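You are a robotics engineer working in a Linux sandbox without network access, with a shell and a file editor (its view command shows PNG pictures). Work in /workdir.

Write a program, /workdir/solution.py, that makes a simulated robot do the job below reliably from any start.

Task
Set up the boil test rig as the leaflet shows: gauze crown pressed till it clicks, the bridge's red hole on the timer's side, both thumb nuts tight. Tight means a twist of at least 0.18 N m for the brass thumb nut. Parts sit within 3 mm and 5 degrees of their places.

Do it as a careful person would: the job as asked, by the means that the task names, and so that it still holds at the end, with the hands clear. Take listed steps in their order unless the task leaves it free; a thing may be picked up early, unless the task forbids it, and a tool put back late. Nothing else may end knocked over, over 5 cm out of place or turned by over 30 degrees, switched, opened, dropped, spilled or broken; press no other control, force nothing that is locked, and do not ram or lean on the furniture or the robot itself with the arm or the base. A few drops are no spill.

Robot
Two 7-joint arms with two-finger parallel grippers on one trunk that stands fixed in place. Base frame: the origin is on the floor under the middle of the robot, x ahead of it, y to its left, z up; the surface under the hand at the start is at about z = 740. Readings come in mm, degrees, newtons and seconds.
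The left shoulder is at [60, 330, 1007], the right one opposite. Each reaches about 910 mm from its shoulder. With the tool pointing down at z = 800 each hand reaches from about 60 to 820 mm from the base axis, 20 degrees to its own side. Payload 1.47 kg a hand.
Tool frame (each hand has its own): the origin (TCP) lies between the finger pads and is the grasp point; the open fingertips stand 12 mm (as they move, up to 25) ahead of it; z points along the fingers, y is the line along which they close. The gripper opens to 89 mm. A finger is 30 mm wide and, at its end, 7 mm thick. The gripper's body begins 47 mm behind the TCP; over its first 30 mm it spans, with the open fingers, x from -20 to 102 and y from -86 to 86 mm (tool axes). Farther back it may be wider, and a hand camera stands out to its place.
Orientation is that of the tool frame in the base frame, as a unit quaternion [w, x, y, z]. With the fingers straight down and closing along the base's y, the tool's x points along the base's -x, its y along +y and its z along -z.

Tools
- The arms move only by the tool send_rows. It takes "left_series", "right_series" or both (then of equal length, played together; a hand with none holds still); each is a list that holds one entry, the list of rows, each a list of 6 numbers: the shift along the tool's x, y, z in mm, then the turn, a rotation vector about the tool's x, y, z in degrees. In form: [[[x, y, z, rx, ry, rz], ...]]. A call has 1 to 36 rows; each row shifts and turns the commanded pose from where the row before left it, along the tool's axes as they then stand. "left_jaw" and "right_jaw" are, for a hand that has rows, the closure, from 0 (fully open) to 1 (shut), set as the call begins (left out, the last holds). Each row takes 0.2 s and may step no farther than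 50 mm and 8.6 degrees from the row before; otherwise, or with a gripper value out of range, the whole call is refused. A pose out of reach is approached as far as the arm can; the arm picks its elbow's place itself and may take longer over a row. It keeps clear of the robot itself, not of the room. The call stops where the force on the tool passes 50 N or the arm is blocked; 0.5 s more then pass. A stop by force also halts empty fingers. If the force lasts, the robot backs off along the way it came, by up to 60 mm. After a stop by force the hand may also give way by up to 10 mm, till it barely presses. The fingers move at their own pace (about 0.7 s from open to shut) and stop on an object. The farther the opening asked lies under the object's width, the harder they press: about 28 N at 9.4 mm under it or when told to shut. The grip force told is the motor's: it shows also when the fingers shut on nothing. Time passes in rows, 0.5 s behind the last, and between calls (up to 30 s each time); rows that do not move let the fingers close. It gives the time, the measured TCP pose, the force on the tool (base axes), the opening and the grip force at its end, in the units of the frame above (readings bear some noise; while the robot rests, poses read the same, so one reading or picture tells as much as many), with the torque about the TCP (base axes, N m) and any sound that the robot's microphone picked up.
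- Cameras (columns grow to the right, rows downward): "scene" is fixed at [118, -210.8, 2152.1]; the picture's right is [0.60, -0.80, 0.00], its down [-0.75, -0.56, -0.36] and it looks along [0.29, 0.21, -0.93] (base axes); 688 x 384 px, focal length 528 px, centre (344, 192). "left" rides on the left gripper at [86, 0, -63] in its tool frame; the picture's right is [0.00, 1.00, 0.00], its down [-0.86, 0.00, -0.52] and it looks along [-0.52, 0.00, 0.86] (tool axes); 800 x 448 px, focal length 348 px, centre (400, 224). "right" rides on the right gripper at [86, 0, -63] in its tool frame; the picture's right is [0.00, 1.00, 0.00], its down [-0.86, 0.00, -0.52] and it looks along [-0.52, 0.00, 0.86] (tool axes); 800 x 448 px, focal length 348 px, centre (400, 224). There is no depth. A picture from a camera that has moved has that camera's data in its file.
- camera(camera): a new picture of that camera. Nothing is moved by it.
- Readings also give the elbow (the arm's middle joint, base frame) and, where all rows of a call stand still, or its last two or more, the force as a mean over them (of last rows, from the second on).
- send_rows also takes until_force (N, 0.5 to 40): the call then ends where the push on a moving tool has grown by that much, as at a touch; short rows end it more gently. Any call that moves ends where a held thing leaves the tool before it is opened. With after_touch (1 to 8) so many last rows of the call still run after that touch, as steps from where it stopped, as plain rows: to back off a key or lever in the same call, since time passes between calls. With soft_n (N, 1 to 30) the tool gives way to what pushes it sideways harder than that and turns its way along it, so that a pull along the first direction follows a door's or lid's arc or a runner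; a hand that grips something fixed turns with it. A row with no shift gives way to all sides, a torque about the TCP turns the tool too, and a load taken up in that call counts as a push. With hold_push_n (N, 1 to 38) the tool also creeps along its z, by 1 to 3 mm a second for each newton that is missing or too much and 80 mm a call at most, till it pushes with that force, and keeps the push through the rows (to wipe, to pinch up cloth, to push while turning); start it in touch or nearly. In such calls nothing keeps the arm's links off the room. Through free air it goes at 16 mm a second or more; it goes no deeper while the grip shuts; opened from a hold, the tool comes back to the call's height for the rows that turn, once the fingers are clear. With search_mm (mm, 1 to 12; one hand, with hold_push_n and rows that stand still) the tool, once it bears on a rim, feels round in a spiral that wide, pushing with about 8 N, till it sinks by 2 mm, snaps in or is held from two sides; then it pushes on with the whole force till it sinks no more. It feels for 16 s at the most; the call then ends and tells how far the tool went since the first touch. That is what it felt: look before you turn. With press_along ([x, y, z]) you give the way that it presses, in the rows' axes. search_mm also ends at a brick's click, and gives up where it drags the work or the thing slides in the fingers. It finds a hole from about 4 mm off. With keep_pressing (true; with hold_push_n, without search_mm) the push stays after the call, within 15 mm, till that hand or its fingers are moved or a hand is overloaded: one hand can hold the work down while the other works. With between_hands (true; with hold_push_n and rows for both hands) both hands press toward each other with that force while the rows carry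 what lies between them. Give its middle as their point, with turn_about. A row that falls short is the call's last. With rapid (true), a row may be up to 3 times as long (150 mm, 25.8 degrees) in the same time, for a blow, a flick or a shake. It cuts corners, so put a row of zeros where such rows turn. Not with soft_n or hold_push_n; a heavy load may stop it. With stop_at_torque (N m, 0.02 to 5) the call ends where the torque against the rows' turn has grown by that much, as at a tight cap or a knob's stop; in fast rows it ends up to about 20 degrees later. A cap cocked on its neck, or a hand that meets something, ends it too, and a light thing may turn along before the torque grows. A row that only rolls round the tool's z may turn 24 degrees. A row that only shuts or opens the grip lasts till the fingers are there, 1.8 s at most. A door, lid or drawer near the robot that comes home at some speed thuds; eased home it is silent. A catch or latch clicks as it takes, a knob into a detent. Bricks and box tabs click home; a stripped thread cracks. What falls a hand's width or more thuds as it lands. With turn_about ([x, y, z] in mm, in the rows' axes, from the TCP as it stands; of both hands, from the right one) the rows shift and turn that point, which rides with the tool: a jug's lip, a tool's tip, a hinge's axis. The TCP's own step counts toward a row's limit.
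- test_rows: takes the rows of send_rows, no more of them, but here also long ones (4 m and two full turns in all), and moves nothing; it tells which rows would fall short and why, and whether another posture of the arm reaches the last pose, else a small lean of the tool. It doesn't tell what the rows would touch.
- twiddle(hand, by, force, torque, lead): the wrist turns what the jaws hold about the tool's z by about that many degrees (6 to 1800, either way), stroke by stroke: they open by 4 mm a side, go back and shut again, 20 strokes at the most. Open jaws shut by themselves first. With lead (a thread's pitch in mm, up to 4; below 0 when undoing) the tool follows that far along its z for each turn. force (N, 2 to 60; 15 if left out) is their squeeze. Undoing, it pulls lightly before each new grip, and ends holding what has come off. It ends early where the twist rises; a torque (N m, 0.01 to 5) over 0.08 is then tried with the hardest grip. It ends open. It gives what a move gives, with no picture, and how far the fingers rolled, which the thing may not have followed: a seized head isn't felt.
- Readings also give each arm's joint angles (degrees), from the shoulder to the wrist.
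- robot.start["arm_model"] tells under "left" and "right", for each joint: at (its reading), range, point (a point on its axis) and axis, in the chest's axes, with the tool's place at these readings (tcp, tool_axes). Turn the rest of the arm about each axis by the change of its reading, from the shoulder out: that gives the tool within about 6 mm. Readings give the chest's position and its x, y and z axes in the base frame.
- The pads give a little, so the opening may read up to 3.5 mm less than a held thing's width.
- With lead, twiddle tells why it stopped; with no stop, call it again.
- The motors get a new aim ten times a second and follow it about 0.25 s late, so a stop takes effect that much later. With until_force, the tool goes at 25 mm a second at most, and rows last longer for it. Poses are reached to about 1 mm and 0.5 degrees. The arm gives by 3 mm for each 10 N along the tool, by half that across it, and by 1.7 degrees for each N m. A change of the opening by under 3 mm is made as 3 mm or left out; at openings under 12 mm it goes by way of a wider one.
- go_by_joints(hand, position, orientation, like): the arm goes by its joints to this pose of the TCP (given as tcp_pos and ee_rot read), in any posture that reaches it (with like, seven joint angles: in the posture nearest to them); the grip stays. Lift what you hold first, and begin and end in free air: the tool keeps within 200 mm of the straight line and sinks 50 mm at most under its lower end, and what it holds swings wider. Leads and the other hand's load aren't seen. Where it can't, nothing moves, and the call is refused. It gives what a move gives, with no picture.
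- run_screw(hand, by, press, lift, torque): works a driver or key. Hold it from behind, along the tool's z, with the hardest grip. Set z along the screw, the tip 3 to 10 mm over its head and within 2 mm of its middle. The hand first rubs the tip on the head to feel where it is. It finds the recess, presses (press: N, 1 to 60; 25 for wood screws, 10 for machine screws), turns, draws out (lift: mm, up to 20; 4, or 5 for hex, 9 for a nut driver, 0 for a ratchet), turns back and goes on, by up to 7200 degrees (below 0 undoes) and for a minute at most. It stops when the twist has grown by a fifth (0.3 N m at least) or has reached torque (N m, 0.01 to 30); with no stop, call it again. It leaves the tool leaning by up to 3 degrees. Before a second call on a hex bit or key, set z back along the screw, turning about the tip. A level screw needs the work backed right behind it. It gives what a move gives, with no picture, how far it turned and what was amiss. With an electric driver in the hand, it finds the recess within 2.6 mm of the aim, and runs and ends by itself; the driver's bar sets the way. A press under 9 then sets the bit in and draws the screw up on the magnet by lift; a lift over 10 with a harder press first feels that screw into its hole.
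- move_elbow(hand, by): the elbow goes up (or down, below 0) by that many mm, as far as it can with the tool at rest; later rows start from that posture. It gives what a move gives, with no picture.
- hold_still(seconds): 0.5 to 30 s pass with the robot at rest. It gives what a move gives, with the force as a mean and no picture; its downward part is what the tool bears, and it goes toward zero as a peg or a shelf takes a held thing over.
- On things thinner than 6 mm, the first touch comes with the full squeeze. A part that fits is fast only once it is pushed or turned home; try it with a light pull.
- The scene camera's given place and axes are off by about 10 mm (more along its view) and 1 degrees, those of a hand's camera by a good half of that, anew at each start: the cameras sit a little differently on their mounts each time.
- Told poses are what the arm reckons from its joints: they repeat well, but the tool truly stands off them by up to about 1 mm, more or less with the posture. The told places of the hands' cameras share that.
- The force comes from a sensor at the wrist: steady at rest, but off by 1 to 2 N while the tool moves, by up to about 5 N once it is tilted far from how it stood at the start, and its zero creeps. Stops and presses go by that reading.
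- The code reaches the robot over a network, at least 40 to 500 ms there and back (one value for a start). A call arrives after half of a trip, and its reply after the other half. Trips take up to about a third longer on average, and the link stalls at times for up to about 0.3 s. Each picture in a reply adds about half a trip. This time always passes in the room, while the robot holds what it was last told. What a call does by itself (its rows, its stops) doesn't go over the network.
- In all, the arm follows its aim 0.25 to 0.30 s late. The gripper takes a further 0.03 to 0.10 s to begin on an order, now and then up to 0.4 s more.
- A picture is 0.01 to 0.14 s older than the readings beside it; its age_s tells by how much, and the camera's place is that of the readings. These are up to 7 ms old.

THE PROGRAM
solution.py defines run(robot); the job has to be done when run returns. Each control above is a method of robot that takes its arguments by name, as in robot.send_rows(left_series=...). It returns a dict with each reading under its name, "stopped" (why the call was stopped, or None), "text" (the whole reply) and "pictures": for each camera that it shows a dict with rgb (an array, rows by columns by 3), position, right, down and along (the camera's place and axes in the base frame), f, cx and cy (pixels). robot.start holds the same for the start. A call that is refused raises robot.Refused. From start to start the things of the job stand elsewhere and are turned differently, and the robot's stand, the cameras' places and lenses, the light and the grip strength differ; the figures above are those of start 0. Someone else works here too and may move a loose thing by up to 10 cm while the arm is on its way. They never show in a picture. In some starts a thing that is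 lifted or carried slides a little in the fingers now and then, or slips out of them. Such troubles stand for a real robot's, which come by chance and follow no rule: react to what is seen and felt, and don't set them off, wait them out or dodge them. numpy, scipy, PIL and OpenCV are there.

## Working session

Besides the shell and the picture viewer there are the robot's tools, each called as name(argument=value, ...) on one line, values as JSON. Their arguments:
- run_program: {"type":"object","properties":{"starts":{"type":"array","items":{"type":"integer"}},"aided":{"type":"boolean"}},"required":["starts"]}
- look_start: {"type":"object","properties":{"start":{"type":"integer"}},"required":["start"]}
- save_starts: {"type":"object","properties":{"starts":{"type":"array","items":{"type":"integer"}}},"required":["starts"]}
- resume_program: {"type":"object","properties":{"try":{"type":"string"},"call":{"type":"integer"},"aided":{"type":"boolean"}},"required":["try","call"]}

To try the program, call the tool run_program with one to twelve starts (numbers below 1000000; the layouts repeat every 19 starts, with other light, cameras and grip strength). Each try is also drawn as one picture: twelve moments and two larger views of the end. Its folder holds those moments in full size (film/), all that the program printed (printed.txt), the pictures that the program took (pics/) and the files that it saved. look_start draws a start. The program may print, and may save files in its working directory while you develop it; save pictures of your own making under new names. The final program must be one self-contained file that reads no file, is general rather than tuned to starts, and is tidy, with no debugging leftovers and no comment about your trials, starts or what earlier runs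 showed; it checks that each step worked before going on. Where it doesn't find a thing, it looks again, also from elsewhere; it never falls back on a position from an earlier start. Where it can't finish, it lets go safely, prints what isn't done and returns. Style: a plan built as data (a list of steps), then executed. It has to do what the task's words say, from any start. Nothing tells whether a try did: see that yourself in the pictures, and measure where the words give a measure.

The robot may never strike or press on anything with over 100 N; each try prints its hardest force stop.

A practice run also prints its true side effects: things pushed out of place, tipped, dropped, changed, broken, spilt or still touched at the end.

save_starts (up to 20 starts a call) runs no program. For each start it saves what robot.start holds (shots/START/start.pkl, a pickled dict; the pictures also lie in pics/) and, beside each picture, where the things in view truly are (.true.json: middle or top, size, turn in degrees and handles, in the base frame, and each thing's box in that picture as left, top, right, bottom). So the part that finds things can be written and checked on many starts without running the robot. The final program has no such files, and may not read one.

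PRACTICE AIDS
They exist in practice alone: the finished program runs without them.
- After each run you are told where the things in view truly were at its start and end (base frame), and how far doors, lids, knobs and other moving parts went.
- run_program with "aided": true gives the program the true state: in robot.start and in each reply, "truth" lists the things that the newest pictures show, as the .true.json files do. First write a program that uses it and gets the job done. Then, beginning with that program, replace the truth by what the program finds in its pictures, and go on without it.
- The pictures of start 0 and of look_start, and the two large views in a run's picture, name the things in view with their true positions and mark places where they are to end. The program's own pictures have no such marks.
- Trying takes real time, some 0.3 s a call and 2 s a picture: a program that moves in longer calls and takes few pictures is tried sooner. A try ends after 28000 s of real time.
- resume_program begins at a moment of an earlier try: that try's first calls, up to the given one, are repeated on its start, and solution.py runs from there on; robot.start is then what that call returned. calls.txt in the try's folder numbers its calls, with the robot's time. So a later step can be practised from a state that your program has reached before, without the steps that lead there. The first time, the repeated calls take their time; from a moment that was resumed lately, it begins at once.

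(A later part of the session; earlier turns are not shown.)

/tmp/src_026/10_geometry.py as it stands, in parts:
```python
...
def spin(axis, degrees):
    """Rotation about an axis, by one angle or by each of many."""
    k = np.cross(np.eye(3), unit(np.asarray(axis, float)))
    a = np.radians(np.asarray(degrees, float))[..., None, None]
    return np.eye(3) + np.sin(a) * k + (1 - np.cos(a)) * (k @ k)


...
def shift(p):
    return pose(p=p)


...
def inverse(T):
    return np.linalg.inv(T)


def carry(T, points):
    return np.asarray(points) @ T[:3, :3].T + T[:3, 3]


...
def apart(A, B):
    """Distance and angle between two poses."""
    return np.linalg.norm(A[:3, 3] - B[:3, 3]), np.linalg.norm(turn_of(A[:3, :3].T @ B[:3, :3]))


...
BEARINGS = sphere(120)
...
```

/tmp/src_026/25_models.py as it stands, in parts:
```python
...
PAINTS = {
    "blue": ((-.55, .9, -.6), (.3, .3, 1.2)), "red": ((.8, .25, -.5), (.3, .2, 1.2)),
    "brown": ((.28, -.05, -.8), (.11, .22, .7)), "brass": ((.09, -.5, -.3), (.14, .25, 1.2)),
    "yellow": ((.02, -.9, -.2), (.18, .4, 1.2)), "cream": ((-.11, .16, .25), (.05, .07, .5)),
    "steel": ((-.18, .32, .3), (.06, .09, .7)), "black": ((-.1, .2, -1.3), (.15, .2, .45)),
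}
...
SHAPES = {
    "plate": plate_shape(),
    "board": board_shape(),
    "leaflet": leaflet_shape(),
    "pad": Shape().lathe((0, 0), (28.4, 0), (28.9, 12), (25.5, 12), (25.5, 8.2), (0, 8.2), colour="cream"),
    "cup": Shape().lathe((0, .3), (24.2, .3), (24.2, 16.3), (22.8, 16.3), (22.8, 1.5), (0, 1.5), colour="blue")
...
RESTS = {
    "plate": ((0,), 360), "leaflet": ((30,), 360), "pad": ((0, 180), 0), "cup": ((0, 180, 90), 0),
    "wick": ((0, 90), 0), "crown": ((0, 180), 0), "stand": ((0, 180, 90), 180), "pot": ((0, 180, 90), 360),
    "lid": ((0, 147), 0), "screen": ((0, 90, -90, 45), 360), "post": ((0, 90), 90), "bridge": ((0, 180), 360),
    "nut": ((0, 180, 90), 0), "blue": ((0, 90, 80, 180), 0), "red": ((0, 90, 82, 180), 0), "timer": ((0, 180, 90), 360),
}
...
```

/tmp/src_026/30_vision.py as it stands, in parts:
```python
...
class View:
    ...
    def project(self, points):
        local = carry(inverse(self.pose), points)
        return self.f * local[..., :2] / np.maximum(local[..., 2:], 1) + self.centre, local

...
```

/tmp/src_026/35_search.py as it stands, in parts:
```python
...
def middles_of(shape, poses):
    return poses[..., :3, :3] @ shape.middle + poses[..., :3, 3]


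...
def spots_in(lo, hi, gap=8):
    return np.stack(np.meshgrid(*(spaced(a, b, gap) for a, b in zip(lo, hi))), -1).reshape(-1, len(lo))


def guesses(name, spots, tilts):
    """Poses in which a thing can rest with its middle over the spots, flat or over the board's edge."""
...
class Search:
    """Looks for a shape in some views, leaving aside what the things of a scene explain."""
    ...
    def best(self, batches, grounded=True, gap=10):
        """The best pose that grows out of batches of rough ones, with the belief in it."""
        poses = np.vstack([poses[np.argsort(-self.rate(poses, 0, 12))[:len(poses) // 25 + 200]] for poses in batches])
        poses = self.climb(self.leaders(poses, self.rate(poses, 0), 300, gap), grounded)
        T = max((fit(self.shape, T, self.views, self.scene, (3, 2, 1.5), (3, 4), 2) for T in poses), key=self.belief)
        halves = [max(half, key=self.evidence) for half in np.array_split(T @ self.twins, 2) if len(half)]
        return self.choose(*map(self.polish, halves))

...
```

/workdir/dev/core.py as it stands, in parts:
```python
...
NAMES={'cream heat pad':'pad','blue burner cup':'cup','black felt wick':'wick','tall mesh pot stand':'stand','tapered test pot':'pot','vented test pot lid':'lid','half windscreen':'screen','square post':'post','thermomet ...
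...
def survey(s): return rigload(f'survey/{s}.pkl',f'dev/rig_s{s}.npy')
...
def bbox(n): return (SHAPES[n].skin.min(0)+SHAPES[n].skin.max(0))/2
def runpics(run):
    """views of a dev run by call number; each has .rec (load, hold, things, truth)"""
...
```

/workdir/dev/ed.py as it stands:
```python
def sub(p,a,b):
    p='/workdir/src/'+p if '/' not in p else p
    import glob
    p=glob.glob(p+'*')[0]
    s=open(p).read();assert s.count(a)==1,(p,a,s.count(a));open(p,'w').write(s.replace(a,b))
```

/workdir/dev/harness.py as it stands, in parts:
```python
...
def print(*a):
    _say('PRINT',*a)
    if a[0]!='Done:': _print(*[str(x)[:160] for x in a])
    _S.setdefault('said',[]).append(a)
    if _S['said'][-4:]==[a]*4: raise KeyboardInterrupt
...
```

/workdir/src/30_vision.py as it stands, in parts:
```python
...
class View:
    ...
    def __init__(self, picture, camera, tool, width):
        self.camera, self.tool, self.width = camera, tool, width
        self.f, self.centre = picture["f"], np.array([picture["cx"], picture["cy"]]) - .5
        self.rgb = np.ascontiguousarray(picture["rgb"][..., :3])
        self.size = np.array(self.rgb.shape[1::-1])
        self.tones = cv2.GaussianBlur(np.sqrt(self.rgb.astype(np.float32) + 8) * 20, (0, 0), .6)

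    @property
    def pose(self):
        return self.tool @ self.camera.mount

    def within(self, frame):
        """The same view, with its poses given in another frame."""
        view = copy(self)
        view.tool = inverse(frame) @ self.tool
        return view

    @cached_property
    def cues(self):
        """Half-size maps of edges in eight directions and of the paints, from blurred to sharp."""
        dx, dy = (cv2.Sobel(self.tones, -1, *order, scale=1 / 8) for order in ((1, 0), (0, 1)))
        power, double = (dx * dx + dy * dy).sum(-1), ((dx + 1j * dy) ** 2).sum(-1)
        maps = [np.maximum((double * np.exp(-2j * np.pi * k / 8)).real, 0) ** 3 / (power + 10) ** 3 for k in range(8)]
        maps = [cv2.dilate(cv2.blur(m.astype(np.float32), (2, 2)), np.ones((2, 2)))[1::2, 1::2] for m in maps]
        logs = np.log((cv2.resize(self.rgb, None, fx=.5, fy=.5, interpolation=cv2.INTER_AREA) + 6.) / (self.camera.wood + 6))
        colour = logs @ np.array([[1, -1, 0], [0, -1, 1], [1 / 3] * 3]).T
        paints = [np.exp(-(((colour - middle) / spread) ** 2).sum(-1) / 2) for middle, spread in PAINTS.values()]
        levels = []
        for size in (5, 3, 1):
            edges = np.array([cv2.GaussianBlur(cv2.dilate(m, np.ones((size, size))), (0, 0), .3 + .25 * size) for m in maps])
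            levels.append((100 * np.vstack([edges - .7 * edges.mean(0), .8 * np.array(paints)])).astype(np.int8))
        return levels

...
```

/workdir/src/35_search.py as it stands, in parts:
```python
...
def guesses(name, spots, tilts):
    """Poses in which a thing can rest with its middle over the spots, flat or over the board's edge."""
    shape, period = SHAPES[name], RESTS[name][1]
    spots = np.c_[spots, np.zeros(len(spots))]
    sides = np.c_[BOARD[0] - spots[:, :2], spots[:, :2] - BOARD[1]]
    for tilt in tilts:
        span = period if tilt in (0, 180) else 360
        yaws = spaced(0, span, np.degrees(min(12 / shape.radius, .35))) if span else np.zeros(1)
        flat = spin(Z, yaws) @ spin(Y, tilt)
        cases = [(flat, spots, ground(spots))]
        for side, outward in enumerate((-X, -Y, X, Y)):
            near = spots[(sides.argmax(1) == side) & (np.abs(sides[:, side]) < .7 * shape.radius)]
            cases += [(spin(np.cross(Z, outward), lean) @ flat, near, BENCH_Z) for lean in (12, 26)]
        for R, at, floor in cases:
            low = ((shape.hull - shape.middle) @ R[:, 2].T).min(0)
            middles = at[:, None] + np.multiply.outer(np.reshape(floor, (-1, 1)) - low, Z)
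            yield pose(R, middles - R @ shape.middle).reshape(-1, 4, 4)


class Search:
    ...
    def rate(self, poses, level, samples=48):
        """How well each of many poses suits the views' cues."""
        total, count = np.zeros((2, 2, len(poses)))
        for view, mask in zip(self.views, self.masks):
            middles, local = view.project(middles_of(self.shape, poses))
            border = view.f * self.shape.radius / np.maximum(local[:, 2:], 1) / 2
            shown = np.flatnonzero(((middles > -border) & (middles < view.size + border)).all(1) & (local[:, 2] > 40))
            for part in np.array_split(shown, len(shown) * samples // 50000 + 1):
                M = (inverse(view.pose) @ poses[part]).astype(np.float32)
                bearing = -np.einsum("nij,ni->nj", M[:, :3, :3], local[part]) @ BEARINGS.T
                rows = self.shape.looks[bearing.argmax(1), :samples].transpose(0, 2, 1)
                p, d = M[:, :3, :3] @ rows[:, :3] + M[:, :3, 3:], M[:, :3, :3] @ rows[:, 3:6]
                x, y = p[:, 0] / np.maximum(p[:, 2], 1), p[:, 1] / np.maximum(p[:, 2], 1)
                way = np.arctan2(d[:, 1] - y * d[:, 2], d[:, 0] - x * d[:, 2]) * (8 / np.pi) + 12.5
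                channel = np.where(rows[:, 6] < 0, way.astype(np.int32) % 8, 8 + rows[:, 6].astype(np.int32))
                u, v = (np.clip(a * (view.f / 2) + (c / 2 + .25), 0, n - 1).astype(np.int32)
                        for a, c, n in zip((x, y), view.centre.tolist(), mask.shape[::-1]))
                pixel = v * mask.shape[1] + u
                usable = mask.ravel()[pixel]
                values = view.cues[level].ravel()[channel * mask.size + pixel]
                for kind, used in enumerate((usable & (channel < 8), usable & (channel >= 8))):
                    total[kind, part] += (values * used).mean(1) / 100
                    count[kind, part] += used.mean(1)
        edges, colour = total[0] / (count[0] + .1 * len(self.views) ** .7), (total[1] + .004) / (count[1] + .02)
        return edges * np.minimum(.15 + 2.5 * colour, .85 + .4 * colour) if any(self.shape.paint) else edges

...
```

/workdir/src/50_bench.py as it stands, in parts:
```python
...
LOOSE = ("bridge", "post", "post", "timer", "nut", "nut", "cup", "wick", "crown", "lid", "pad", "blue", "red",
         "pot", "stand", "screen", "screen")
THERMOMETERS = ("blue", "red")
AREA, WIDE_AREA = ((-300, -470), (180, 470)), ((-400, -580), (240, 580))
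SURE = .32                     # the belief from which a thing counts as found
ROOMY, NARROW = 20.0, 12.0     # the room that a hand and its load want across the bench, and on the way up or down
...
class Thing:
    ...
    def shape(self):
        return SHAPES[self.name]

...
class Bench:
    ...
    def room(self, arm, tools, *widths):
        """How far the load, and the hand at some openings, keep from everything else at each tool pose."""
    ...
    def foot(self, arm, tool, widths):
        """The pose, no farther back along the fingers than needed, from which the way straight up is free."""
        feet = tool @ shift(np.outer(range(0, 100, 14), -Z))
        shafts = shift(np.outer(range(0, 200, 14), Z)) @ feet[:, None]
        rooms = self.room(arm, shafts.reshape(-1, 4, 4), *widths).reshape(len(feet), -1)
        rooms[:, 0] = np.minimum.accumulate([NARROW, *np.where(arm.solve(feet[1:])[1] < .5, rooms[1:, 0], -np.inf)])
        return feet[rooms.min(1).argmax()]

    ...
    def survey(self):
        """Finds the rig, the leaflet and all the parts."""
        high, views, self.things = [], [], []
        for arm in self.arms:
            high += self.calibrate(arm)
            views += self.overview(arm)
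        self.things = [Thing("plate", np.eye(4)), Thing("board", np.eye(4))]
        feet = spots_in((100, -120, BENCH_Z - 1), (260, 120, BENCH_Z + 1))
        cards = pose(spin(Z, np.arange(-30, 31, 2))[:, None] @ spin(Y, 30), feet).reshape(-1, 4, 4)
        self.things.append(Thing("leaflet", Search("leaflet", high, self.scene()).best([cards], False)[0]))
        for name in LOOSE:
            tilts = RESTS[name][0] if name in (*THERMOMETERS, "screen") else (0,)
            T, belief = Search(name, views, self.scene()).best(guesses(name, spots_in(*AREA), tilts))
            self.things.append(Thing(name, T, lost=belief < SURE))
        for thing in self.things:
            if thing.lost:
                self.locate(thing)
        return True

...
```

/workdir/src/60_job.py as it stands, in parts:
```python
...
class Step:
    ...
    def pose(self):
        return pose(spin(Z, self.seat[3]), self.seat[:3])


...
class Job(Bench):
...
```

```bash
cd /workdir; sed -n '/^def runpics/,/^def scene_of/p' dev/core.py; cat > dev/prof.py <<'E'
import resource,cProfile,pstats
def rss(): return resource.getrusage(0).ru_maxrss//1024
exec(open('/workdir/dev/core.py').read())
print('import',rss(),time.process_time())
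P=runpics(sys.argv[1]);ns=[r['n'] for r in P.recs if not r['things']]
print(len(ns),rss())
hands={h:[n for n in ns if P[n].rec['hand']==h] if 0 else [r['n'] for r in P.recs if not r['things'] and r['hand']==h] for h in('right','left')}
views=[P[n] for h in hands for n in hands[h][-5:]]
print('views',rss())
for v in views: v.cues
print('cues',rss(),time.process_time())
scene=[(SHAPES['plate'],np.eye(4)),(SHAPES['board'],np.eye(4))]
pr=cProfile.Profile();pr.enable()
for name in LOOSE:
    t=time.process_time()
    tilts = RESTS[name][0] if name in (*THERMOMETERS, "screen") else (0,)
    T,b=Search(name,views,scene).best(guesses(name,spots_in(*AREA),tilts));scene.append((SHAPES[name],T))
    print(name,'%.2f'%b,T[:3,3].round(),'%.1fs'%(time.process_time()-t),rss())
pr.disable();pstats.Stats(pr).sort_stats('tottime').print_stats(8)
E
OMP_NUM_THREADS=1 python3 dev/prof.py 028_start40 2>&1 | cut -c1-150 | head -50
```

```text
def runpics(run):
    """views of a dev run by call number; each has .rec (load, hold, things, truth)"""
    run=glob.glob(f'/workdir/runs/{run}*')[0];recs=pickle.load(open(run+'/pics.pkl','rb'));files=sorted(glob.glob(run+'/pics/*_[lr]*.png'),key=lambda f:int(os.path.basename(f).split('_')[0]))[-len(recs):]
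    class D(dict):
        def __missing__(s,n):
            r,f=[(r,f) for r,f in zip(recs,files) if r['n']==n][0];c=Camera(r['pic'],r['rig']@r['tool']);c.mount=r['mount'];c.wood=r['wood'];tool=r['tool']
            if int(os.path.basename(run)[:3])<12:
                M,B={'right':([81.53,-2.65,-69.05,-24.65,-23.67,87.51],[.76,-.74,.32,.05,.05,-.27]),'left':([88.71,1.06,-65.96,-24.6,-24.8,87.39],[.31,-.16,-.03,-.13,.01,.16])}[r['hand']]
                c.mount=pose(turn_by(M[3:]),M[:3]);tool=pose(turn_by(B[3:]),B[:3])@tool
            v=View(dict(r['pic'],rgb=cv2.imread(f)[:,:,::-1]),c,tool,r['width']);v.rec=r;v.file=f;s[n]=v;return v
    d=D();d.recs=recs;return d
def scene_of(v,*but): return [(SHAPES[n],T) for n,T,l in v.rec['things'] if n not in but]
import 98 2.11376947
28 101
views 161
cues 264 4.764022685
bridge 0.68 [-130.   -0.  -10.] 19.5s 355
post 0.54 [ -85. -325.  -10.] 5.4s 355
post 0.41 [ -85. -255.  -10.] 4.8s 355
timer 0.53 [ -33. -374.  -11.] 5.1s 355
nut 0.57 [-227. -112.  -10.] 2.2s 355
nut 0.52 [-238.   72.  -19.] 1.8s 355
cup 0.56 [-182.  273.  -10.] 3.7s 355
wick 0.55 [-218.  387.  -13.] 2.1s 355
crown 0.59 [-66. 169. -10.] 3.0s 355
lid 0.69 [-194. -334.  -10.] 2.2s 355
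pad 0.62 [-182.  185.  -10.] 3.5s 355
blue 0.48 [  51. -302.    8.] 23.7s 355
red 0.45 [  56. -341.  -10.] 33.3s 355
pot 0.53 [-201. -193.  -10.] 12.1s 355
stand 0.51 [-67. 328. -10.] 14.0s 355
screen 0.48 [146. 282. -17.] 37.6s 355
screen 0.46 [  53. -241.  -10.] 40.8s 355
         20567585 function calls (20555052 primitive calls) in 219.744 seconds

   Ordered by: internal time
   List reduced from 291 to 8 due to restriction <8>

   ncalls  tottime  percall  cumtime  percall filename:lineno(function)
      613   99.074    0.162  162.329    0.265 /workdir/src/35_search.py:51(rate)
   832082   20.607    0.000   20.607    0.000 {method 'reduce' of 'numpy.ufunc' objects}
     6502   12.141    0.002   12.141    0.002 /workdir/src/35_search.py:10(middles_of)
   134125    7.098    0.000    7.098    0.000 {method 'argmax' of 'numpy.ndarray' objects}
    19932    6.563    0.000    6.563    0.000 {built-in method numpy._core._multiarray_umath.c_einsum}
   217366    5.212    0.000    5.272    0.000 /workdir/src/10_geometry.py:72(carry)
   396233    4.806    0.000    4.806    0.000 {method 'astype' of 'numpy.ndarray' objects}
    37307    4.480    0.000   10.027    0.000 /workdir/src/30_vision.py:73(project)
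```

```bash
cd /workdir; cat src/10_geometry.py | sed -n 1,40p; cat src/20_shapes.py | sed -n '/def skin/,$p' | head -90; grep -n "BEARINGS" src/*.py | head
```

```text
"""Sets up the boil test rig, part by part, in the order of the leaflet.

The hand cameras find each part by fitting a model of its edges to the pictures. Each step of PLAN
picks a grip that suits both where the part lies and where it goes, measures the part in the hand,
feels it into its seat and checks the result. Lengths are in mm, angles in degrees, poses are 4x4.
"""
from copy import copy
from dataclasses import dataclass
from functools import cached_property
from itertools import product

import cv2
import numpy as np
from scipy.optimize import least_squares
from scipy.spatial import cKDTree
from scipy.spatial.transform import Rotation

X, Y, Z = np.eye(3)


# ---------------------------------------------------------------- geometry

def unit(v):
    return v / np.maximum(np.linalg.norm(v, axis=-1, keepdims=True), 1e-9)


def spin(axis, degrees):
    """Rotation about an axis, by one angle or by each of many."""
    k = np.cross(np.eye(3), unit(np.asarray(axis, float)))
    a = np.radians(np.asarray(degrees, float))[..., None, None]
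    return np.eye(3) + np.sin(a) * k + (1 - np.cos(a)) * (k @ k)


def turn_by(vector):
    return Rotation.from_rotvec(vector, degrees=True).as_matrix()


def turn_of(R):
    return Rotation.from_matrix(R).as_rotvec(degrees=True)

src/10_geometry.py:114:BEARINGS = sphere(120)
src/20_shapes.py:31:        """For each of the BEARINGS, a few samples to look for: point, direction and paint (-1 for an edge)."""
src/20_shapes.py:35:        for eye in self.middle + 330 * BEARINGS:
src/35_search.py:60:                bearing = -np.einsum("nij,ni->nj", M[:, :3, :3], local[part]) @ BEARINGS.T
```

```bash
cd /workdir; cp -r src /tmp/src_029; cat > dev/surv.py <<'E'
"""dev/surv.py RUN... : replays the survey's search; prints misses"""
import resource
exec(open('/workdir/dev/core.py').read())
for run in sys.argv[1:]:
    P=runpics(run);t0=time.process_time()
    hands={h:[r['n'] for r in P.recs if not r['things'] and r['hand']==h] for h in('right','left')}
    truth={(NAMES[t['name']],tuple(np.round(t['centre'],-1))):np.array(t['centre']) for r in P.recs if not r['things'] for t in r['truth'] or [] if t['name'] in NAMES}
    class A:
        class robot:
            hold_still=staticmethod(lambda **k:None)
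        def __init__(s,h): s.hand=h
        def weigh(s): pass
    j=Job.__new__(Job);j.arms=[A('right'),A('left')]
    def fix(n,h):
        v=P[n];del P[n];last=[r for r in P.recs if r['n']==hands[h][-1]][0];v.camera.mount=last['mount'];v.camera.wood=last['wood'];v.tool=inverse(last['rig'])@v.rec['rig']@v.tool;return v
    j.calibrate=lambda a:[fix(n,a.hand) for n in hands[a.hand][-14:-9]];j.overview=lambda a:[fix(n,a.hand) for n in hands[a.hand][-5:]];j.locate=lambda t:None
    j.survey();rig=P.recs[-1]['rig'];out=[]
    for t in j.things[3:]:
        c=carry(rig@t.pose,bbox(t.name));d=min([np.linalg.norm(c-x) for k,x in truth.items() if k[0]==t.name],default=-1)
        if t.lost or d>6: out.append('%s%s %.0f'%(t.name,' LOST'*bool(t.lost),d))
    old=[T for n,T,l in [r for r in P.recs if r['things']][0]['things'] if n=='leaflet'][0]
    print(run,'%.0fs %dMB'%(time.process_time()-t0,resource.getrusage(0).ru_maxrss//1024),'leaflet %.1f %.1f'%apart(old,j.things[2].pose),out,flush=True)
E
python3 - <<'E'
exec(open('/workdir/dev/ed.py').read())
sub('30','''        self.tones = cv2.GaussianBlur(np.sqrt(self.rgb.astype(np.float32) + 8) * 20, (0, 0), .6)

''','''
    @cached_property
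    def tones(self):
        return cv2.GaussianBlur(np.sqrt(self.rgb.astype(np.float32) + 8) * 20, (0, 0), .6)

''')
sub('30','''        power, double = (dx * dx + dy * dy).sum(-1), ((dx + 1j * dy) ** 2).sum(-1)
        maps = [np.maximum((double * np.exp(-2j * np.pi * k / 8)).real, 0) ** 3 / (power + 10) ** 3 for k in range(8)]
        maps = [cv2.dilate(cv2.blur(m.astype(np.float32), (2, 2)), np.ones((2, 2)))[1::2, 1::2] for m in maps]
''','''        xx, yy, xy = (np.einsum("ijk,ijk->ij", a, b) for a, b in ((dx, dx), (dy, dy), (dx, dy)))
        maps = (np.maximum((c * (xx - yy) + 2 * s * xy) / (xx + yy + 10), 0) ** 3
                for c, s in spin(Z, np.arange(0, 360, 45))[:, :2, 0].tolist())
        maps = [cv2.dilate(cv2.blur(m, (2, 2)), np.ones((2, 2)))[1::2, 1::2].copy() for m in maps]
''')
sub('30','''        paints = [np.exp(-(((colour - middle) / spread) ** 2).sum(-1) / 2) for middle, spread in PAINTS.values()]
''','''        paints = np.array([np.exp(-(((colour - middle) / spread) ** 2).sum(-1) / 2) for middle, spread in PAINTS.values()], np.float32)
''')
sub('30','''.8 * np.array(paints)]''','''.8 * paints]''')
sub('35','''            low = ((shape.hull - shape.middle) @ R[:, 2].T).min(0)
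            middles = at[:, None] + np.multiply.outer(np.reshape(floor, (-1, 1)) - low, Z)
            yield pose(R, middles - R @ shape.middle).reshape(-1, 4, 4)
''','''            for batch in np.array_split(R, min(len(R) * len(at) // 40000 + 1, len(R))):
                low = ((shape.hull - shape.middle) @ batch[:, 2].T).min(0)
                middles = at[:, None] + np.multiply.outer(np.reshape(floor, (-1, 1)) - low, Z)
                yield pose(batch, middles - batch @ shape.middle).reshape(-1, 4, 4)
''')
sub('35','''        for view, mask in zip(self.views, self.masks):
            middles, local = view.project(middles_of(self.shape, poses))
            border = view.f * self.shape.radius / np.maximum(local[:, 2:], 1) / 2
            shown = np.flatnonzero(((middles > -border) & (middles < view.size + border)).all(1) & (local[:, 2] > 40))
            for part in np.array_split(shown, len(shown) * samples // 50000 + 1):
                M = (inverse(view.pose) @ poses[part]).astype(np.float32)
                bearing = -np.einsum("nij,ni->nj", M[:, :3, :3], local[part]) @ BEARINGS.T
''','''        middles, poses = middles_of(self.shape, poses), poses.astype(np.float32)
        for view, mask in zip(self.views, self.masks):
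            back = inverse(view.pose)
            local = (back[:3, :3] @ middles.T + back[:3, 3:]).astype(np.float32)
            inside = np.abs(local[:2]) < (view.size[:, None] * local[2] / view.f + self.shape.radius) / 2
            shown = np.flatnonzero(inside[0] & inside[1] & (local[2] > 40))
            for part in np.array_split(shown, len(shown) * samples // 50000 + 1):
                M = back.astype(np.float32) @ poses[part]
                bearing = (local.T[part, None] @ M[:, :3, :3])[:, 0] @ -BEARINGS.T.astype(np.float32)
''')
sub('50','''        self.things.append(Thing("leaflet", Search("leaflet", high, self.scene()).best([cards], False)[0]))
        for name in LOOSE:
            tilts = RESTS[name][0] if name in (*THERMOMETERS, "screen") else (0,)
            T, belief = Search(name, views, self.scene()).best(guesses(name, spots_in(*AREA), tilts))
            self.things.append(Thing(name, T, lost=belief < SURE))
''','''        self.things.append(Thing("leaflet", Search("leaflet", high, self.scene()).best([cards], False)[0]))
        del high
        for name in LOOSE:
            self.arms[0].weigh()    # keeps the link to the robot awake during the long search
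            tilts = (0, 85) if name in THERMOMETERS else (0,)
            T, belief = Search(name, views, self.scene()).best(guesses(name, spots_in(*AREA), tilts))
            self.things.append(Thing(name, T, lost=belief < SURE))
''')
sub('50','''        feet = tool @ shift(np.outer(range(0, 100, 14), -Z))
        shafts = shift(np.outer(range(0, 200, 14), Z)) @ feet[:, None]
''','''        feet = tool @ shift(np.outer(range(0, 100, 14), -Z))
        shafts = shift(np.outer(range(0, 200, 14), Z)) @ feet[:, None]
        if self.room(arm, shafts[0, 1:], *widths).min() >= NARROW:
            return tool
''')
E
export OMP_NUM_THREADS=1; (python3 dev/surv.py 028_start{38,40,41,43} > /tmp/new1.txt 2>&1 &  python3 dev/surv.py 028_start{44,48,53,54} > /tmp/new2.txt 2>&1; wait); cat /tmp/new1.txt /tmp/new2.txt | cut -c1-170 | head -50; for r in 38 40 41 43 44 48 53 54; do awk '/> survey/,/< survey/' runs/028_start$r/log.txt | grep -c "< locate"; done | tr '\n' ' '
```

```text
028_start38 102s 272MB leaflet 0.0 0.0 []
028_start40 103s 280MB leaflet 0.0 0.0 ['nut 184']
028_start41 101s 288MB leaflet 0.3 0.1 ['blue LOST 759']
028_start43 100s 289MB leaflet 0.0 0.0 ['nut 323']
028_start44 103s 267MB leaflet 1.0 4.0 []
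028_start48 106s 270MB leaflet 46.2 1.0 ['nut 121', 'screen 8']
028_start53 97s 281MB leaflet 0.0 0.0 ['nut 406', 'stand LOST 2']
028_start54 101s 285MB leaflet 0.0 0.0 ['nut 144']
0 0 0 0 0 0 1 0 
```

```bash
cd /workdir; ls; wc -l src/*.py; cat dev/build.sh; free -m; nproc
```

```text
dev
pics
runs
shots
solution.py
src
start0
summ.py
survey
  129 src/10_geometry.py
  144 src/20_shapes.py
  164 src/25_models.py
  195 src/30_vision.py
  157 src/35_search.py
  162 src/40_arm.py
  133 src/45_grips.py
  279 src/50_bench.py
  445 src/60_job.py
   20 src/90_run.py
 1828 total
#!/bin/bash
# dev build: src + harness + extra python lines given as arguments
cd /workdir; cat src/*.py dev/harness.py > solution.py; for l in "$@"; do echo "$l" >> solution.py; done; python3 -m py_compile solution.py && rm -rf __pycache__
               total        used        free      shared  buff/cache   available
Mem:            3984         340        3461          13         418        3643
Swap:              0           0           0
2
```

```bash
cd /workdir; cat src/30_vision.py src/35_search.py
```

```text
# ---------------------------------------------------------------- vision

def sample(image, uv):
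    """Image values at pixel positions of any layout."""
    flat = np.ascontiguousarray(uv, np.float32).reshape(-1, 2)
    flat = np.vstack([flat, np.zeros((-len(flat) % 1024, 2), np.float32)]).reshape(-1, 1024, 2)
    if not len(flat):
        return np.zeros(uv.shape[:-1] + image.shape[2:], image.dtype)
    values = cv2.remap(image, flat, None, cv2.INTER_LINEAR).reshape(-1, *image.shape[2:])
    return values[:uv.size // 2].reshape(uv.shape[:-1] + image.shape[2:])


class Camera:
    """What has been learnt about a hand camera: how it sits on its mount, and its colour cast."""

    def __init__(self, picture, tool):
        axes = Rotation.from_matrix(np.c_[picture["right"], picture["down"], picture["along"]]).as_matrix()
        self.mount = self.told = inverse(tool) @ pose(axes, picture["position"])
        self.wood = np.array([170.0, 135.0, 90.0])


class View:
    """One picture from a hand camera."""

    def __init__(self, picture, camera, tool, width):
        self.camera, self.tool, self.width = camera, tool, width
        self.f, self.centre = picture["f"], np.array([picture["cx"], picture["cy"]]) - .5
        self.rgb = np.ascontiguousarray(picture["rgb"][..., :3])
        self.size = np.array(self.rgb.shape[1::-1])

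    @cached_property
    def tones(self):
        return cv2.GaussianBlur(np.sqrt(self.rgb.astype(np.float32) + 8) * 20, (0, 0), .6)

    @property
    def pose(self):
        return self.tool @ self.camera.mount

    def within(self, frame):
        """The same view, with its poses given in another frame."""
        view = copy(self)
        view.tool = inverse(frame) @ self.tool
        return view

    @cached_property
    def cues(self):
        """Half-size maps of edges in eight directions and of the paints, from blurred to sharp."""
        dx, dy = (cv2.Sobel(self.tones, -1, *order, scale=1 / 8) for order in ((1, 0), (0, 1)))
        xx, yy, xy = (np.einsum("ijk,ijk->ij", a, b) for a, b in ((dx, dx), (dy, dy), (dx, dy)))
        maps = (np.maximum((c * (xx - yy) + 2 * s * xy) / (xx + yy + 10), 0) ** 3
                for c, s in spin(Z, np.arange(0, 360, 45))[:, :2, 0].tolist())
        maps = [cv2.dilate(cv2.blur(m, (2, 2)), np.ones((2, 2)))[1::2, 1::2].copy() for m in maps]
        logs = np.log((cv2.resize(self.rgb, None, fx=.5, fy=.5, interpolation=cv2.INTER_AREA) + 6.) / (self.camera.wood + 6))
        colour = logs @ np.array([[1, -1, 0], [0, -1, 1], [1 / 3] * 3]).T
        paints = np.array([np.exp(-(((colour - middle) / spread) ** 2).sum(-1) / 2) for middle, spread in PAINTS.values()], np.float32)
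        levels = []
        for size in (5, 3, 1):
            edges = np.array([cv2.GaussianBlur(cv2.dilate(m, np.ones((size, size))), (0, 0), .3 + .25 * size) for m in maps])
            levels.append((100 * np.vstack([edges - .7 * edges.mean(0), .8 * paints])).astype(np.int8))
        return levels

    def unexplained(self, scene):
        """Half-size map of what shows neither the fingers nor a thing of the scene."""
        known = np.zeros(self.size[::-1] // 2, np.uint8)
        for shape, T in scene:
            points = self.edges(shape, T)[:, :3] if shape.backdrop else shape.skin
            uv = (self.project(carry(T, points))[0] / 2).round().astype(int)
            known[tuple(np.clip(uv, 0, self.size // 2 - 1).T[::-1])] = 1
        known = cv2.morphologyEx(cv2.dilate(known, np.ones((3, 3))), cv2.MORPH_CLOSE, np.ones((5, 5)))
        solids = [carry(self.tool, list(product(*box.T))) for box in gripper_boxes(self.width)[:8]]
        for points in solids + [carry(T, shape.skin) for shape, T in scene if shape is SHAPES["leaflet"]]:
            uv, local = self.project(points)
            if (local[:, 2] > 10).any():
                cv2.fillConvexPoly(known, cv2.convexHull((uv[local[:, 2] > 10] / 2).astype(np.int32)), 1)
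        return np.pad(known[1:-1, 1:-1] == 0, 1)

    def project(self, points):
        local = carry(inverse(self.pose), points)
        return self.f * local[..., :2] / np.maximum(local[..., 2:], 1) + self.centre, local

    def sees(self, points, scene, margin=3):
        """Which points are in the picture and not behind a finger or a (shape, pose) of the scene."""
        uv, local = self.project(points)
        seen = (local[:, 2] > 20) & (uv > margin).all(1) & (uv < self.size - 1 - margin).all(1)
        eye, back = self.pose[:3, 3], inverse(self.tool)
        start = carry(back, points[seen])
        ray = carry(back, eye) - start
        fingers = gripper_boxes(self.width)[:8] + [[-.6], [.6]]
        seen[seen] = ~through_boxes(start + 1.5 * unit(ray), ray, fingers)
        for shape, T in scene:
            towards = carry(T, shape.middle) - eye
            near = seen & (np.linalg.norm(np.cross(unit(points - eye), towards), axis=1) < shape.radius)
            if near.any():
                back = inverse(T)
                seen[near] = ~shape.hides(carry(back, points[near]), carry(back, eye))
        return seen

    def edges(self, shape, T, scene=()):
        """The visible edge samples of a shape, in its own frame."""
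        edges = shape.outline(carry(inverse(T), self.pose[:3, 3]))
        return edges[self.sees(carry(T, edges[:, :3]), [(shape, T), *scene])]

    def across(self, edges, T):
        """Pixel positions of edge samples, their normals in the picture and their depths."""
        uv, local = self.project(carry(T, edges[:, :3]))
        along = self.project(carry(T, edges[:, :3] + .1 * edges[:, 3:6]))[0] - uv
        return uv, unit(along[:, ::-1] * (1, -1)), local[:, 2]

    def match(self, edges, T, reach):
        """Looks across each edge sample for a step in the picture. Gives lines and their strength."""
        uv, normal, depth = self.across(edges, T)
        steps = np.arange(-reach - 1, reach + 1.01, .5)
        half = edges[:, 6] * self.f / depth / 2
        half = np.where(half > 0, np.maximum(half, .9), 0)
        along = normal[:, None, ::-1] * (1, -1)
        response = 1
        for side in (1, -1):
            at = uv[:, None] + normal[:, None] * (steps + side * half[:, None])[..., None]
            step = sum(sign * sample(self.tones, at + sign * .6 * normal[:, None] + k * along)
                       for sign in (1, -1) for k in (-1, 1))
            response = response * np.sqrt(np.linalg.norm(step, axis=-1) / 4)
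        left, mid, right = response[:, :-2], response[:, 1:-1], response[:, 2:]
        merit = (mid >= left) * (mid > right) * mid / (mid + 10) * np.exp(-(steps[1:-1] / reach) ** 2)
        pick = np.arange(len(uv)), merit.argmax(1)
        bend = np.minimum(left[pick] + right[pick] - 2 * mid[pick], -1e-6)
        offset = steps[1:-1][pick[1]] + np.clip(.25 * (left[pick] - right[pick]) / bend, -.25, .25)
        strength = (merit[pick] > 0) * mid[pick] ** 2 / (mid[pick] ** 2 + 5 ** 2)
        return uv + offset[:, None] * normal, normal, strength, offset

    def misfit(self, points, found, normal):
        """Pixel distances of points from matched lines, and their gradients in the camera frame."""
        uv, local = self.project(points)
        slope = np.c_[normal * self.f, -((uv - self.centre) * normal).sum(1)] / np.maximum(local[:, 2:], 1)
        return ((uv - found) * normal).sum(1), slope, local


def fit(shape, T, views, scene=(), reaches=(5, 3, 2, 1.5), slack=(20, 20), steps=3, pivot=None):
    """Moves a pose till the shape's edges lie on those in the views.

    slack is how far (mm, degrees) the pose may be off at the pivot, for all axes alike or for each of the six.
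    A seventh unknown lets the outline swell or shrink a little, as it does with blur.
    """
    first = T
    stiff = 1 / np.r_[np.repeat(slack, 6 // len(slack)), .25] ** 2
    middle = shape.middle if pivot is None else carry(inverse(T), pivot)
    for reach in reaches:
        lines = [(view, edges, *view.match(edges, T, reach)[:3])
                 for view in views for edges in [view.edges(shape, T, scene)] if len(edges)]
        for _ in range(steps):
            centre = carry(T, middle)
            gone = np.r_[centre - carry(first, middle), turn_of(T[:3, :3] @ first[:3, :3].T), 0]
            H, g = np.diag(stiff), stiff * gone
            for view, edges, found, normal, strength in lines:
                points = carry(T, edges[:, :3])
                outward = np.sign(((found - view.project(carry(T, shape.middle))[0]) * normal).sum(1)) * (edges[:, 6] == 0)
                error, slope, _ = view.misfit(points, found, normal)
                slope = slope @ view.pose[:3, :3].T
                J = np.c_[slope, np.radians(np.cross(points - centre, slope)), outward]
                weight = strength / (1 + (error / (.35 * reach)) ** 2) ** 2
                H, g = H + J.T @ (J * weight[:, None]), g + J.T @ (weight * error)
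            step = -np.linalg.solve(H, g)
            T = shift(step[:3]) @ swing(turn_by(step[3:6]), centre) @ T
    return T


def support(shape, T, views, scene=()):
    """The share of the visible edge samples that the views bear out, and their number; those in a heap count once."""
    good = count = 0
    for view in views:
        edges = view.edges(shape, T, scene)
        if len(edges):
            _, _, strength, offset = view.match(edges, T, 1.5)
            uv, local = view.project(carry(T, edges[:, :3]))
            weight = 1 / cKDTree(uv).query_ball_point(uv, .45 * shape.gap * view.f / local[:, 2], return_length=True)
            good, count = good + weight @ (strength * np.exp(-(offset / .9) ** 2)), count + weight.sum()
    return good / (count + 10), count


def calibrate(views, sightings, height=None):
    """Finds a camera's mount, and the plate's pose, from where the plate appeared in each view."""
    camera, points = views[0].camera, SHAPES["plate"].edges[::25, :3]
    pixels = [view.project(carry(T, points))[0] for view, T in zip(views, sightings)]
    shown = [((uv > 0) & (uv < view.size)).all(1) for view, uv in zip(views, pixels)]

    def adopt(x):
        camera.mount = camera.told @ pose(turn_by(x[3:6]), x[:3])
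        return pose(spin(Z, x[9]), (x[6], x[7], x[8] if height is None else height))

    def errors(x):
        world = carry(adopt(x), points)
        misses = [(view.project(world)[0] - uv)[mask].ravel() / 4 for view, uv, mask in zip(views, pixels, shown)]
        return np.concatenate(misses + [x[:3] / 6, x[3:6] / .4])

    first = np.r_[np.zeros(6), sightings[0][:3, 3], turn_of(sightings[0][:3, :3])[2]]
    return adopt(least_squares(errors, first).x)


# ---------------------------------------------------------------- searching

# Rounds of a search: sharpness of the cues, how far poses are shaken, trials for each pose, poses kept.
CLIMB = ((0, 8, 12, 150), (0, 6, 12, 90), (1, 5, 20, 60), (1, 4, 20, 40), (2, 3, 30, 20), (2, 2, 30, 12), (2, 1.5, 30, 6))
FAINTNESS = {"stand": .78}    # thin wires show less clearly than edges do


def middles_of(shape, poses):
    return poses[..., :3, :3] @ shape.middle + poses[..., :3, 3]


def settle(shape, poses):
    """Lowers or raises poses till they touch the ground."""
    points = shape.hull @ poses[..., :3, :3].swapaxes(-1, -2) + poses[..., None, :3, 3]
    return shift(np.multiply.outer((ground(points) - points[..., 2]).max(-1), Z)) @ poses


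def spots_in(lo, hi, gap=8):
    return np.stack(np.meshgrid(*(spaced(a, b, gap) for a, b in zip(lo, hi))), -1).reshape(-1, len(lo))


def guesses(name, spots, tilts):
    """Poses in which a thing can rest with its middle over the spots, flat or over the board's edge."""
    shape, period = SHAPES[name], RESTS[name][1]
    spots = np.c_[spots, np.zeros(len(spots))]
    sides = np.c_[BOARD[0] - spots[:, :2], spots[:, :2] - BOARD[1]]
    for tilt in tilts:
        span = period if tilt in (0, 180) else 360
        yaws = spaced(0, span, np.degrees(min(12 / shape.radius, .35))) if span else np.zeros(1)
        flat = spin(Z, yaws) @ spin(Y, tilt)
        cases = [(flat, spots, ground(spots))]
        for side, outward in enumerate((-X, -Y, X, Y)):
            near = spots[(sides.argmax(1) == side) & (np.abs(sides[:, side]) < .7 * shape.radius)]
            cases += [(spin(np.cross(Z, outward), lean) @ flat, near, BENCH_Z) for lean in (12, 26)]
        for R, at, floor in cases:
            for batch in np.array_split(R, min(len(R) * len(at) // 40000 + 1, len(R))):
                low = ((shape.hull - shape.middle) @ batch[:, 2].T).min(0)
                middles = at[:, None] + np.multiply.outer(np.reshape(floor, (-1, 1)) - low, Z)
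                yield pose(batch, middles - batch @ shape.middle).reshape(-1, 4, 4)


class Search:
    """Looks for a shape in some views, leaving aside what the things of a scene explain."""

    def __init__(self, name, views, scene=()):
        self.name, self.shape, self.views, self.scene = name, SHAPES[name], views, scene
        self.twins = TWINS.get(name, np.eye(4)[None])
        self.masks = [view.unexplained(scene) for view in views]

    def rate(self, poses, level, samples=48):
        """How well each of many poses suits the views' cues."""
        total, count = np.zeros((2, 2, len(poses)))
        middles, poses = middles_of(self.shape, poses), poses.astype(np.float32)
        for view, mask in zip(self.views, self.masks):
            back = inverse(view.pose)
            local = (back[:3, :3] @ middles.T + back[:3, 3:]).astype(np.float32)
            inside = np.abs(local[:2]) < (view.size[:, None] * local[2] / view.f + self.shape.radius) / 2
            shown = np.flatnonzero(inside[0] & inside[1] & (local[2] > 40))
            for part in np.array_split(shown, len(shown) * samples // 50000 + 1):
                M = back.astype(np.float32) @ poses[part]
                bearing = (local.T[part, None] @ M[:, :3, :3])[:, 0] @ -BEARINGS.T.astype(np.float32)
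                rows = self.shape.looks[bearing.argmax(1), :samples].transpose(0, 2, 1)
                p, d = M[:, :3, :3] @ rows[:, :3] + M[:, :3, 3:], M[:, :3, :3] @ rows[:, 3:6]
                x, y = p[:, 0] / np.maximum(p[:, 2], 1), p[:, 1] / np.maximum(p[:, 2], 1)
                way = np.arctan2(d[:, 1] - y * d[:, 2], d[:, 0] - x * d[:, 2]) * (8 / np.pi) + 12.5
                channel = np.where(rows[:, 6] < 0, way.astype(np.int32) % 8, 8 + rows[:, 6].astype(np.int32))
                u, v = (np.clip(a * (view.f / 2) + (c / 2 + .25), 0, n - 1).astype(np.int32)
                        for a, c, n in zip((x, y), view.centre.tolist(), mask.shape[::-1]))
                pixel = v * mask.shape[1] + u
                usable = mask.ravel()[pixel]
                values = view.cues[level].ravel()[channel * mask.size + pixel]
                for kind, used in enumerate((usable & (channel < 8), usable & (channel >= 8))):
                    total[kind, part] += (values * used).mean(1) / 100
                    count[kind, part] += used.mean(1)
        edges, colour = total[0] / (count[0] + .1 * len(self.views) ** .7), (total[1] + .004) / (count[1] + .02)
        return edges * np.minimum(.15 + 2.5 * colour, .85 + .4 * colour) if any(self.shape.paint) else edges

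    def leaders(self, poses, scores, count, gap):
        """The best poses, no two of which are alike, and not all at one place."""
        poses = poses[np.argsort(-scores)[:60 * count]]
        keys = np.c_[middles_of(self.shape, poses), poses[:, :3, 2] * self.shape.radius,
                     poses[:, :3, 0] * self.shape.radius * min(RESTS[self.name][1], 180) / 360]
        tree, free, picks = cKDTree(keys), np.ones(len(keys), bool), []
        while free.any() and len(picks) < count:
            picks.append(free.argmax())
            free[tree.query_ball_point(keys[picks[-1]], gap)] = False
            elsewhere = np.linalg.norm(keys[:, :3] - keys[picks[-1], :3], axis=1) > self.shape.radius
            if (~elsewhere[picks]).sum() > count / 3 and (free & elsewhere).any():
                free &= elsewhere
        return poses[picks]

    def fittest(self, trials, level, count, gap):
        """Of each row of trial poses the best one, and of these the leaders."""
        scores = self.rate(trials.reshape(-1, 4, 4), level).reshape(trials.shape[:2])
        return self.leaders(trials[np.arange(len(trials)), scores.argmax(1)], scores.max(1), count, gap)

    def climb(self, poses, grounded):
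        """Shakes rough poses towards better ones, and keeps the best few."""
        dice = np.random.default_rng(0)
        for level, stray, tries, count in CLIMB:
            middles = middles_of(self.shape, poses)[:, None]
            shake = dice.normal(0, stray, (len(poses), tries, 6)) * dice.random((len(poses), tries, 1))
            shake[:, 0] = 0
            R = turn_by(np.degrees(shake[..., 3:] / self.shape.radius).reshape(-1, 3)).reshape(-1, tries, 3, 3)
            trials = shift(middles + shake[..., :3]) @ pose(R) @ shift(-middles) @ poses[:, None]
            if grounded and level == 0:
                trials = settle(self.shape, trials)
            poses = self.fittest(trials, level, count, stray + 1)
            if level == 1:
                poses = self.fittest(poses[:, None] @ self.twins, level, count, stray + 1)
        return poses

    def belief(self, T):
        """How well the views bear out a pose, by edges and colours."""
        both = support(self.shape, T, self.views, self.scene)[0] + self.rate(T[None], 2)[0]
        return both / 2 / FAINTNESS.get(self.name, 1)

    def evidence(self, T):
        """How many edge samples speak for a pose beyond chance, and a little more if it is upright."""
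        share, count = support(self.shape, T, self.views, self.scene)
        return (share - .2) * (count + 10) * (1 + .08 * T[2, 2] * np.sign(share - .2))

    def choose(self, *poses):
        """Of some poses at one place the one with the most evidence, and the belief in it, unless others explain it."""
        T = max(poses, key=self.evidence)
        return T, min(self.belief(T), self.rate(T[None], 2)[0] + .2)

    def polish(self, T):
        """Fits a pose closely. A thing on level ground stands exactly flat, and a post in a well stands square."""
        T = fit(self.shape, T, self.views, self.scene, (3, 2, 1.5), (3, 4), 2)
        upright = Z * np.sign(T[2, 2])
        flat = settle(self.shape, swing(turn_onto(T[:3, 2], upright), middles_of(self.shape, T)) @ T)
        middle, play = middles_of(self.shape, flat), 4
        if self.name == "post" and T[2, 2] > 0 and np.linalg.norm(middle[:2] - (*SOCKETS, *HOLDERS), axis=1).min() < 3:
            flat, play = shift(flat[:3, 3]), .01
        if angle(T[:3, 2], upright) < 10 and abs(middle[2] - middles_of(self.shape, T)[2]) < 5:
            flat = fit(self.shape, flat, self.views, self.scene, (3, 2, 1.5), (3, 3, .03, .01, .01, play), 2)
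            if self.belief(flat) > self.belief(T) - (.08 if angle(T[:3, 2], upright) < 4 else .02):
                return flat
        return T

    def best(self, batches, grounded=True, gap=10):
        """The best pose that grows out of batches of rough ones, with the belief in it."""
        poses = np.vstack([poses[np.argsort(-self.rate(poses, 0, 12))[:len(poses) // 25 + 200]] for poses in batches])
        poses = self.climb(self.leaders(poses, self.rate(poses, 0), 300, gap), grounded)
        T = max((fit(self.shape, T, self.views, self.scene, (3, 2, 1.5), (3, 4), 2) for T in poses), key=self.belief)
        halves = [max(half, key=self.evidence) for half in np.array_split(T @ self.twins, 2) if len(half)]
        return self.choose(*map(self.polish, halves))

    def near(self, T, grounded=True):
        """The best pose close to one that is roughly known."""
        middle, dice = middles_of(self.shape, T), np.random.default_rng(1)
        R = turn_by(dice.normal(0, min(15, 500 / self.shape.radius), (3000, 3)))
        poses = shift(middle + dice.normal(0, 5, (3000, 3))) @ pose(R) @ shift(-middle) @ T
        return self.choose(self.best([poses], False, 4)[0], self.polish(T))
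```

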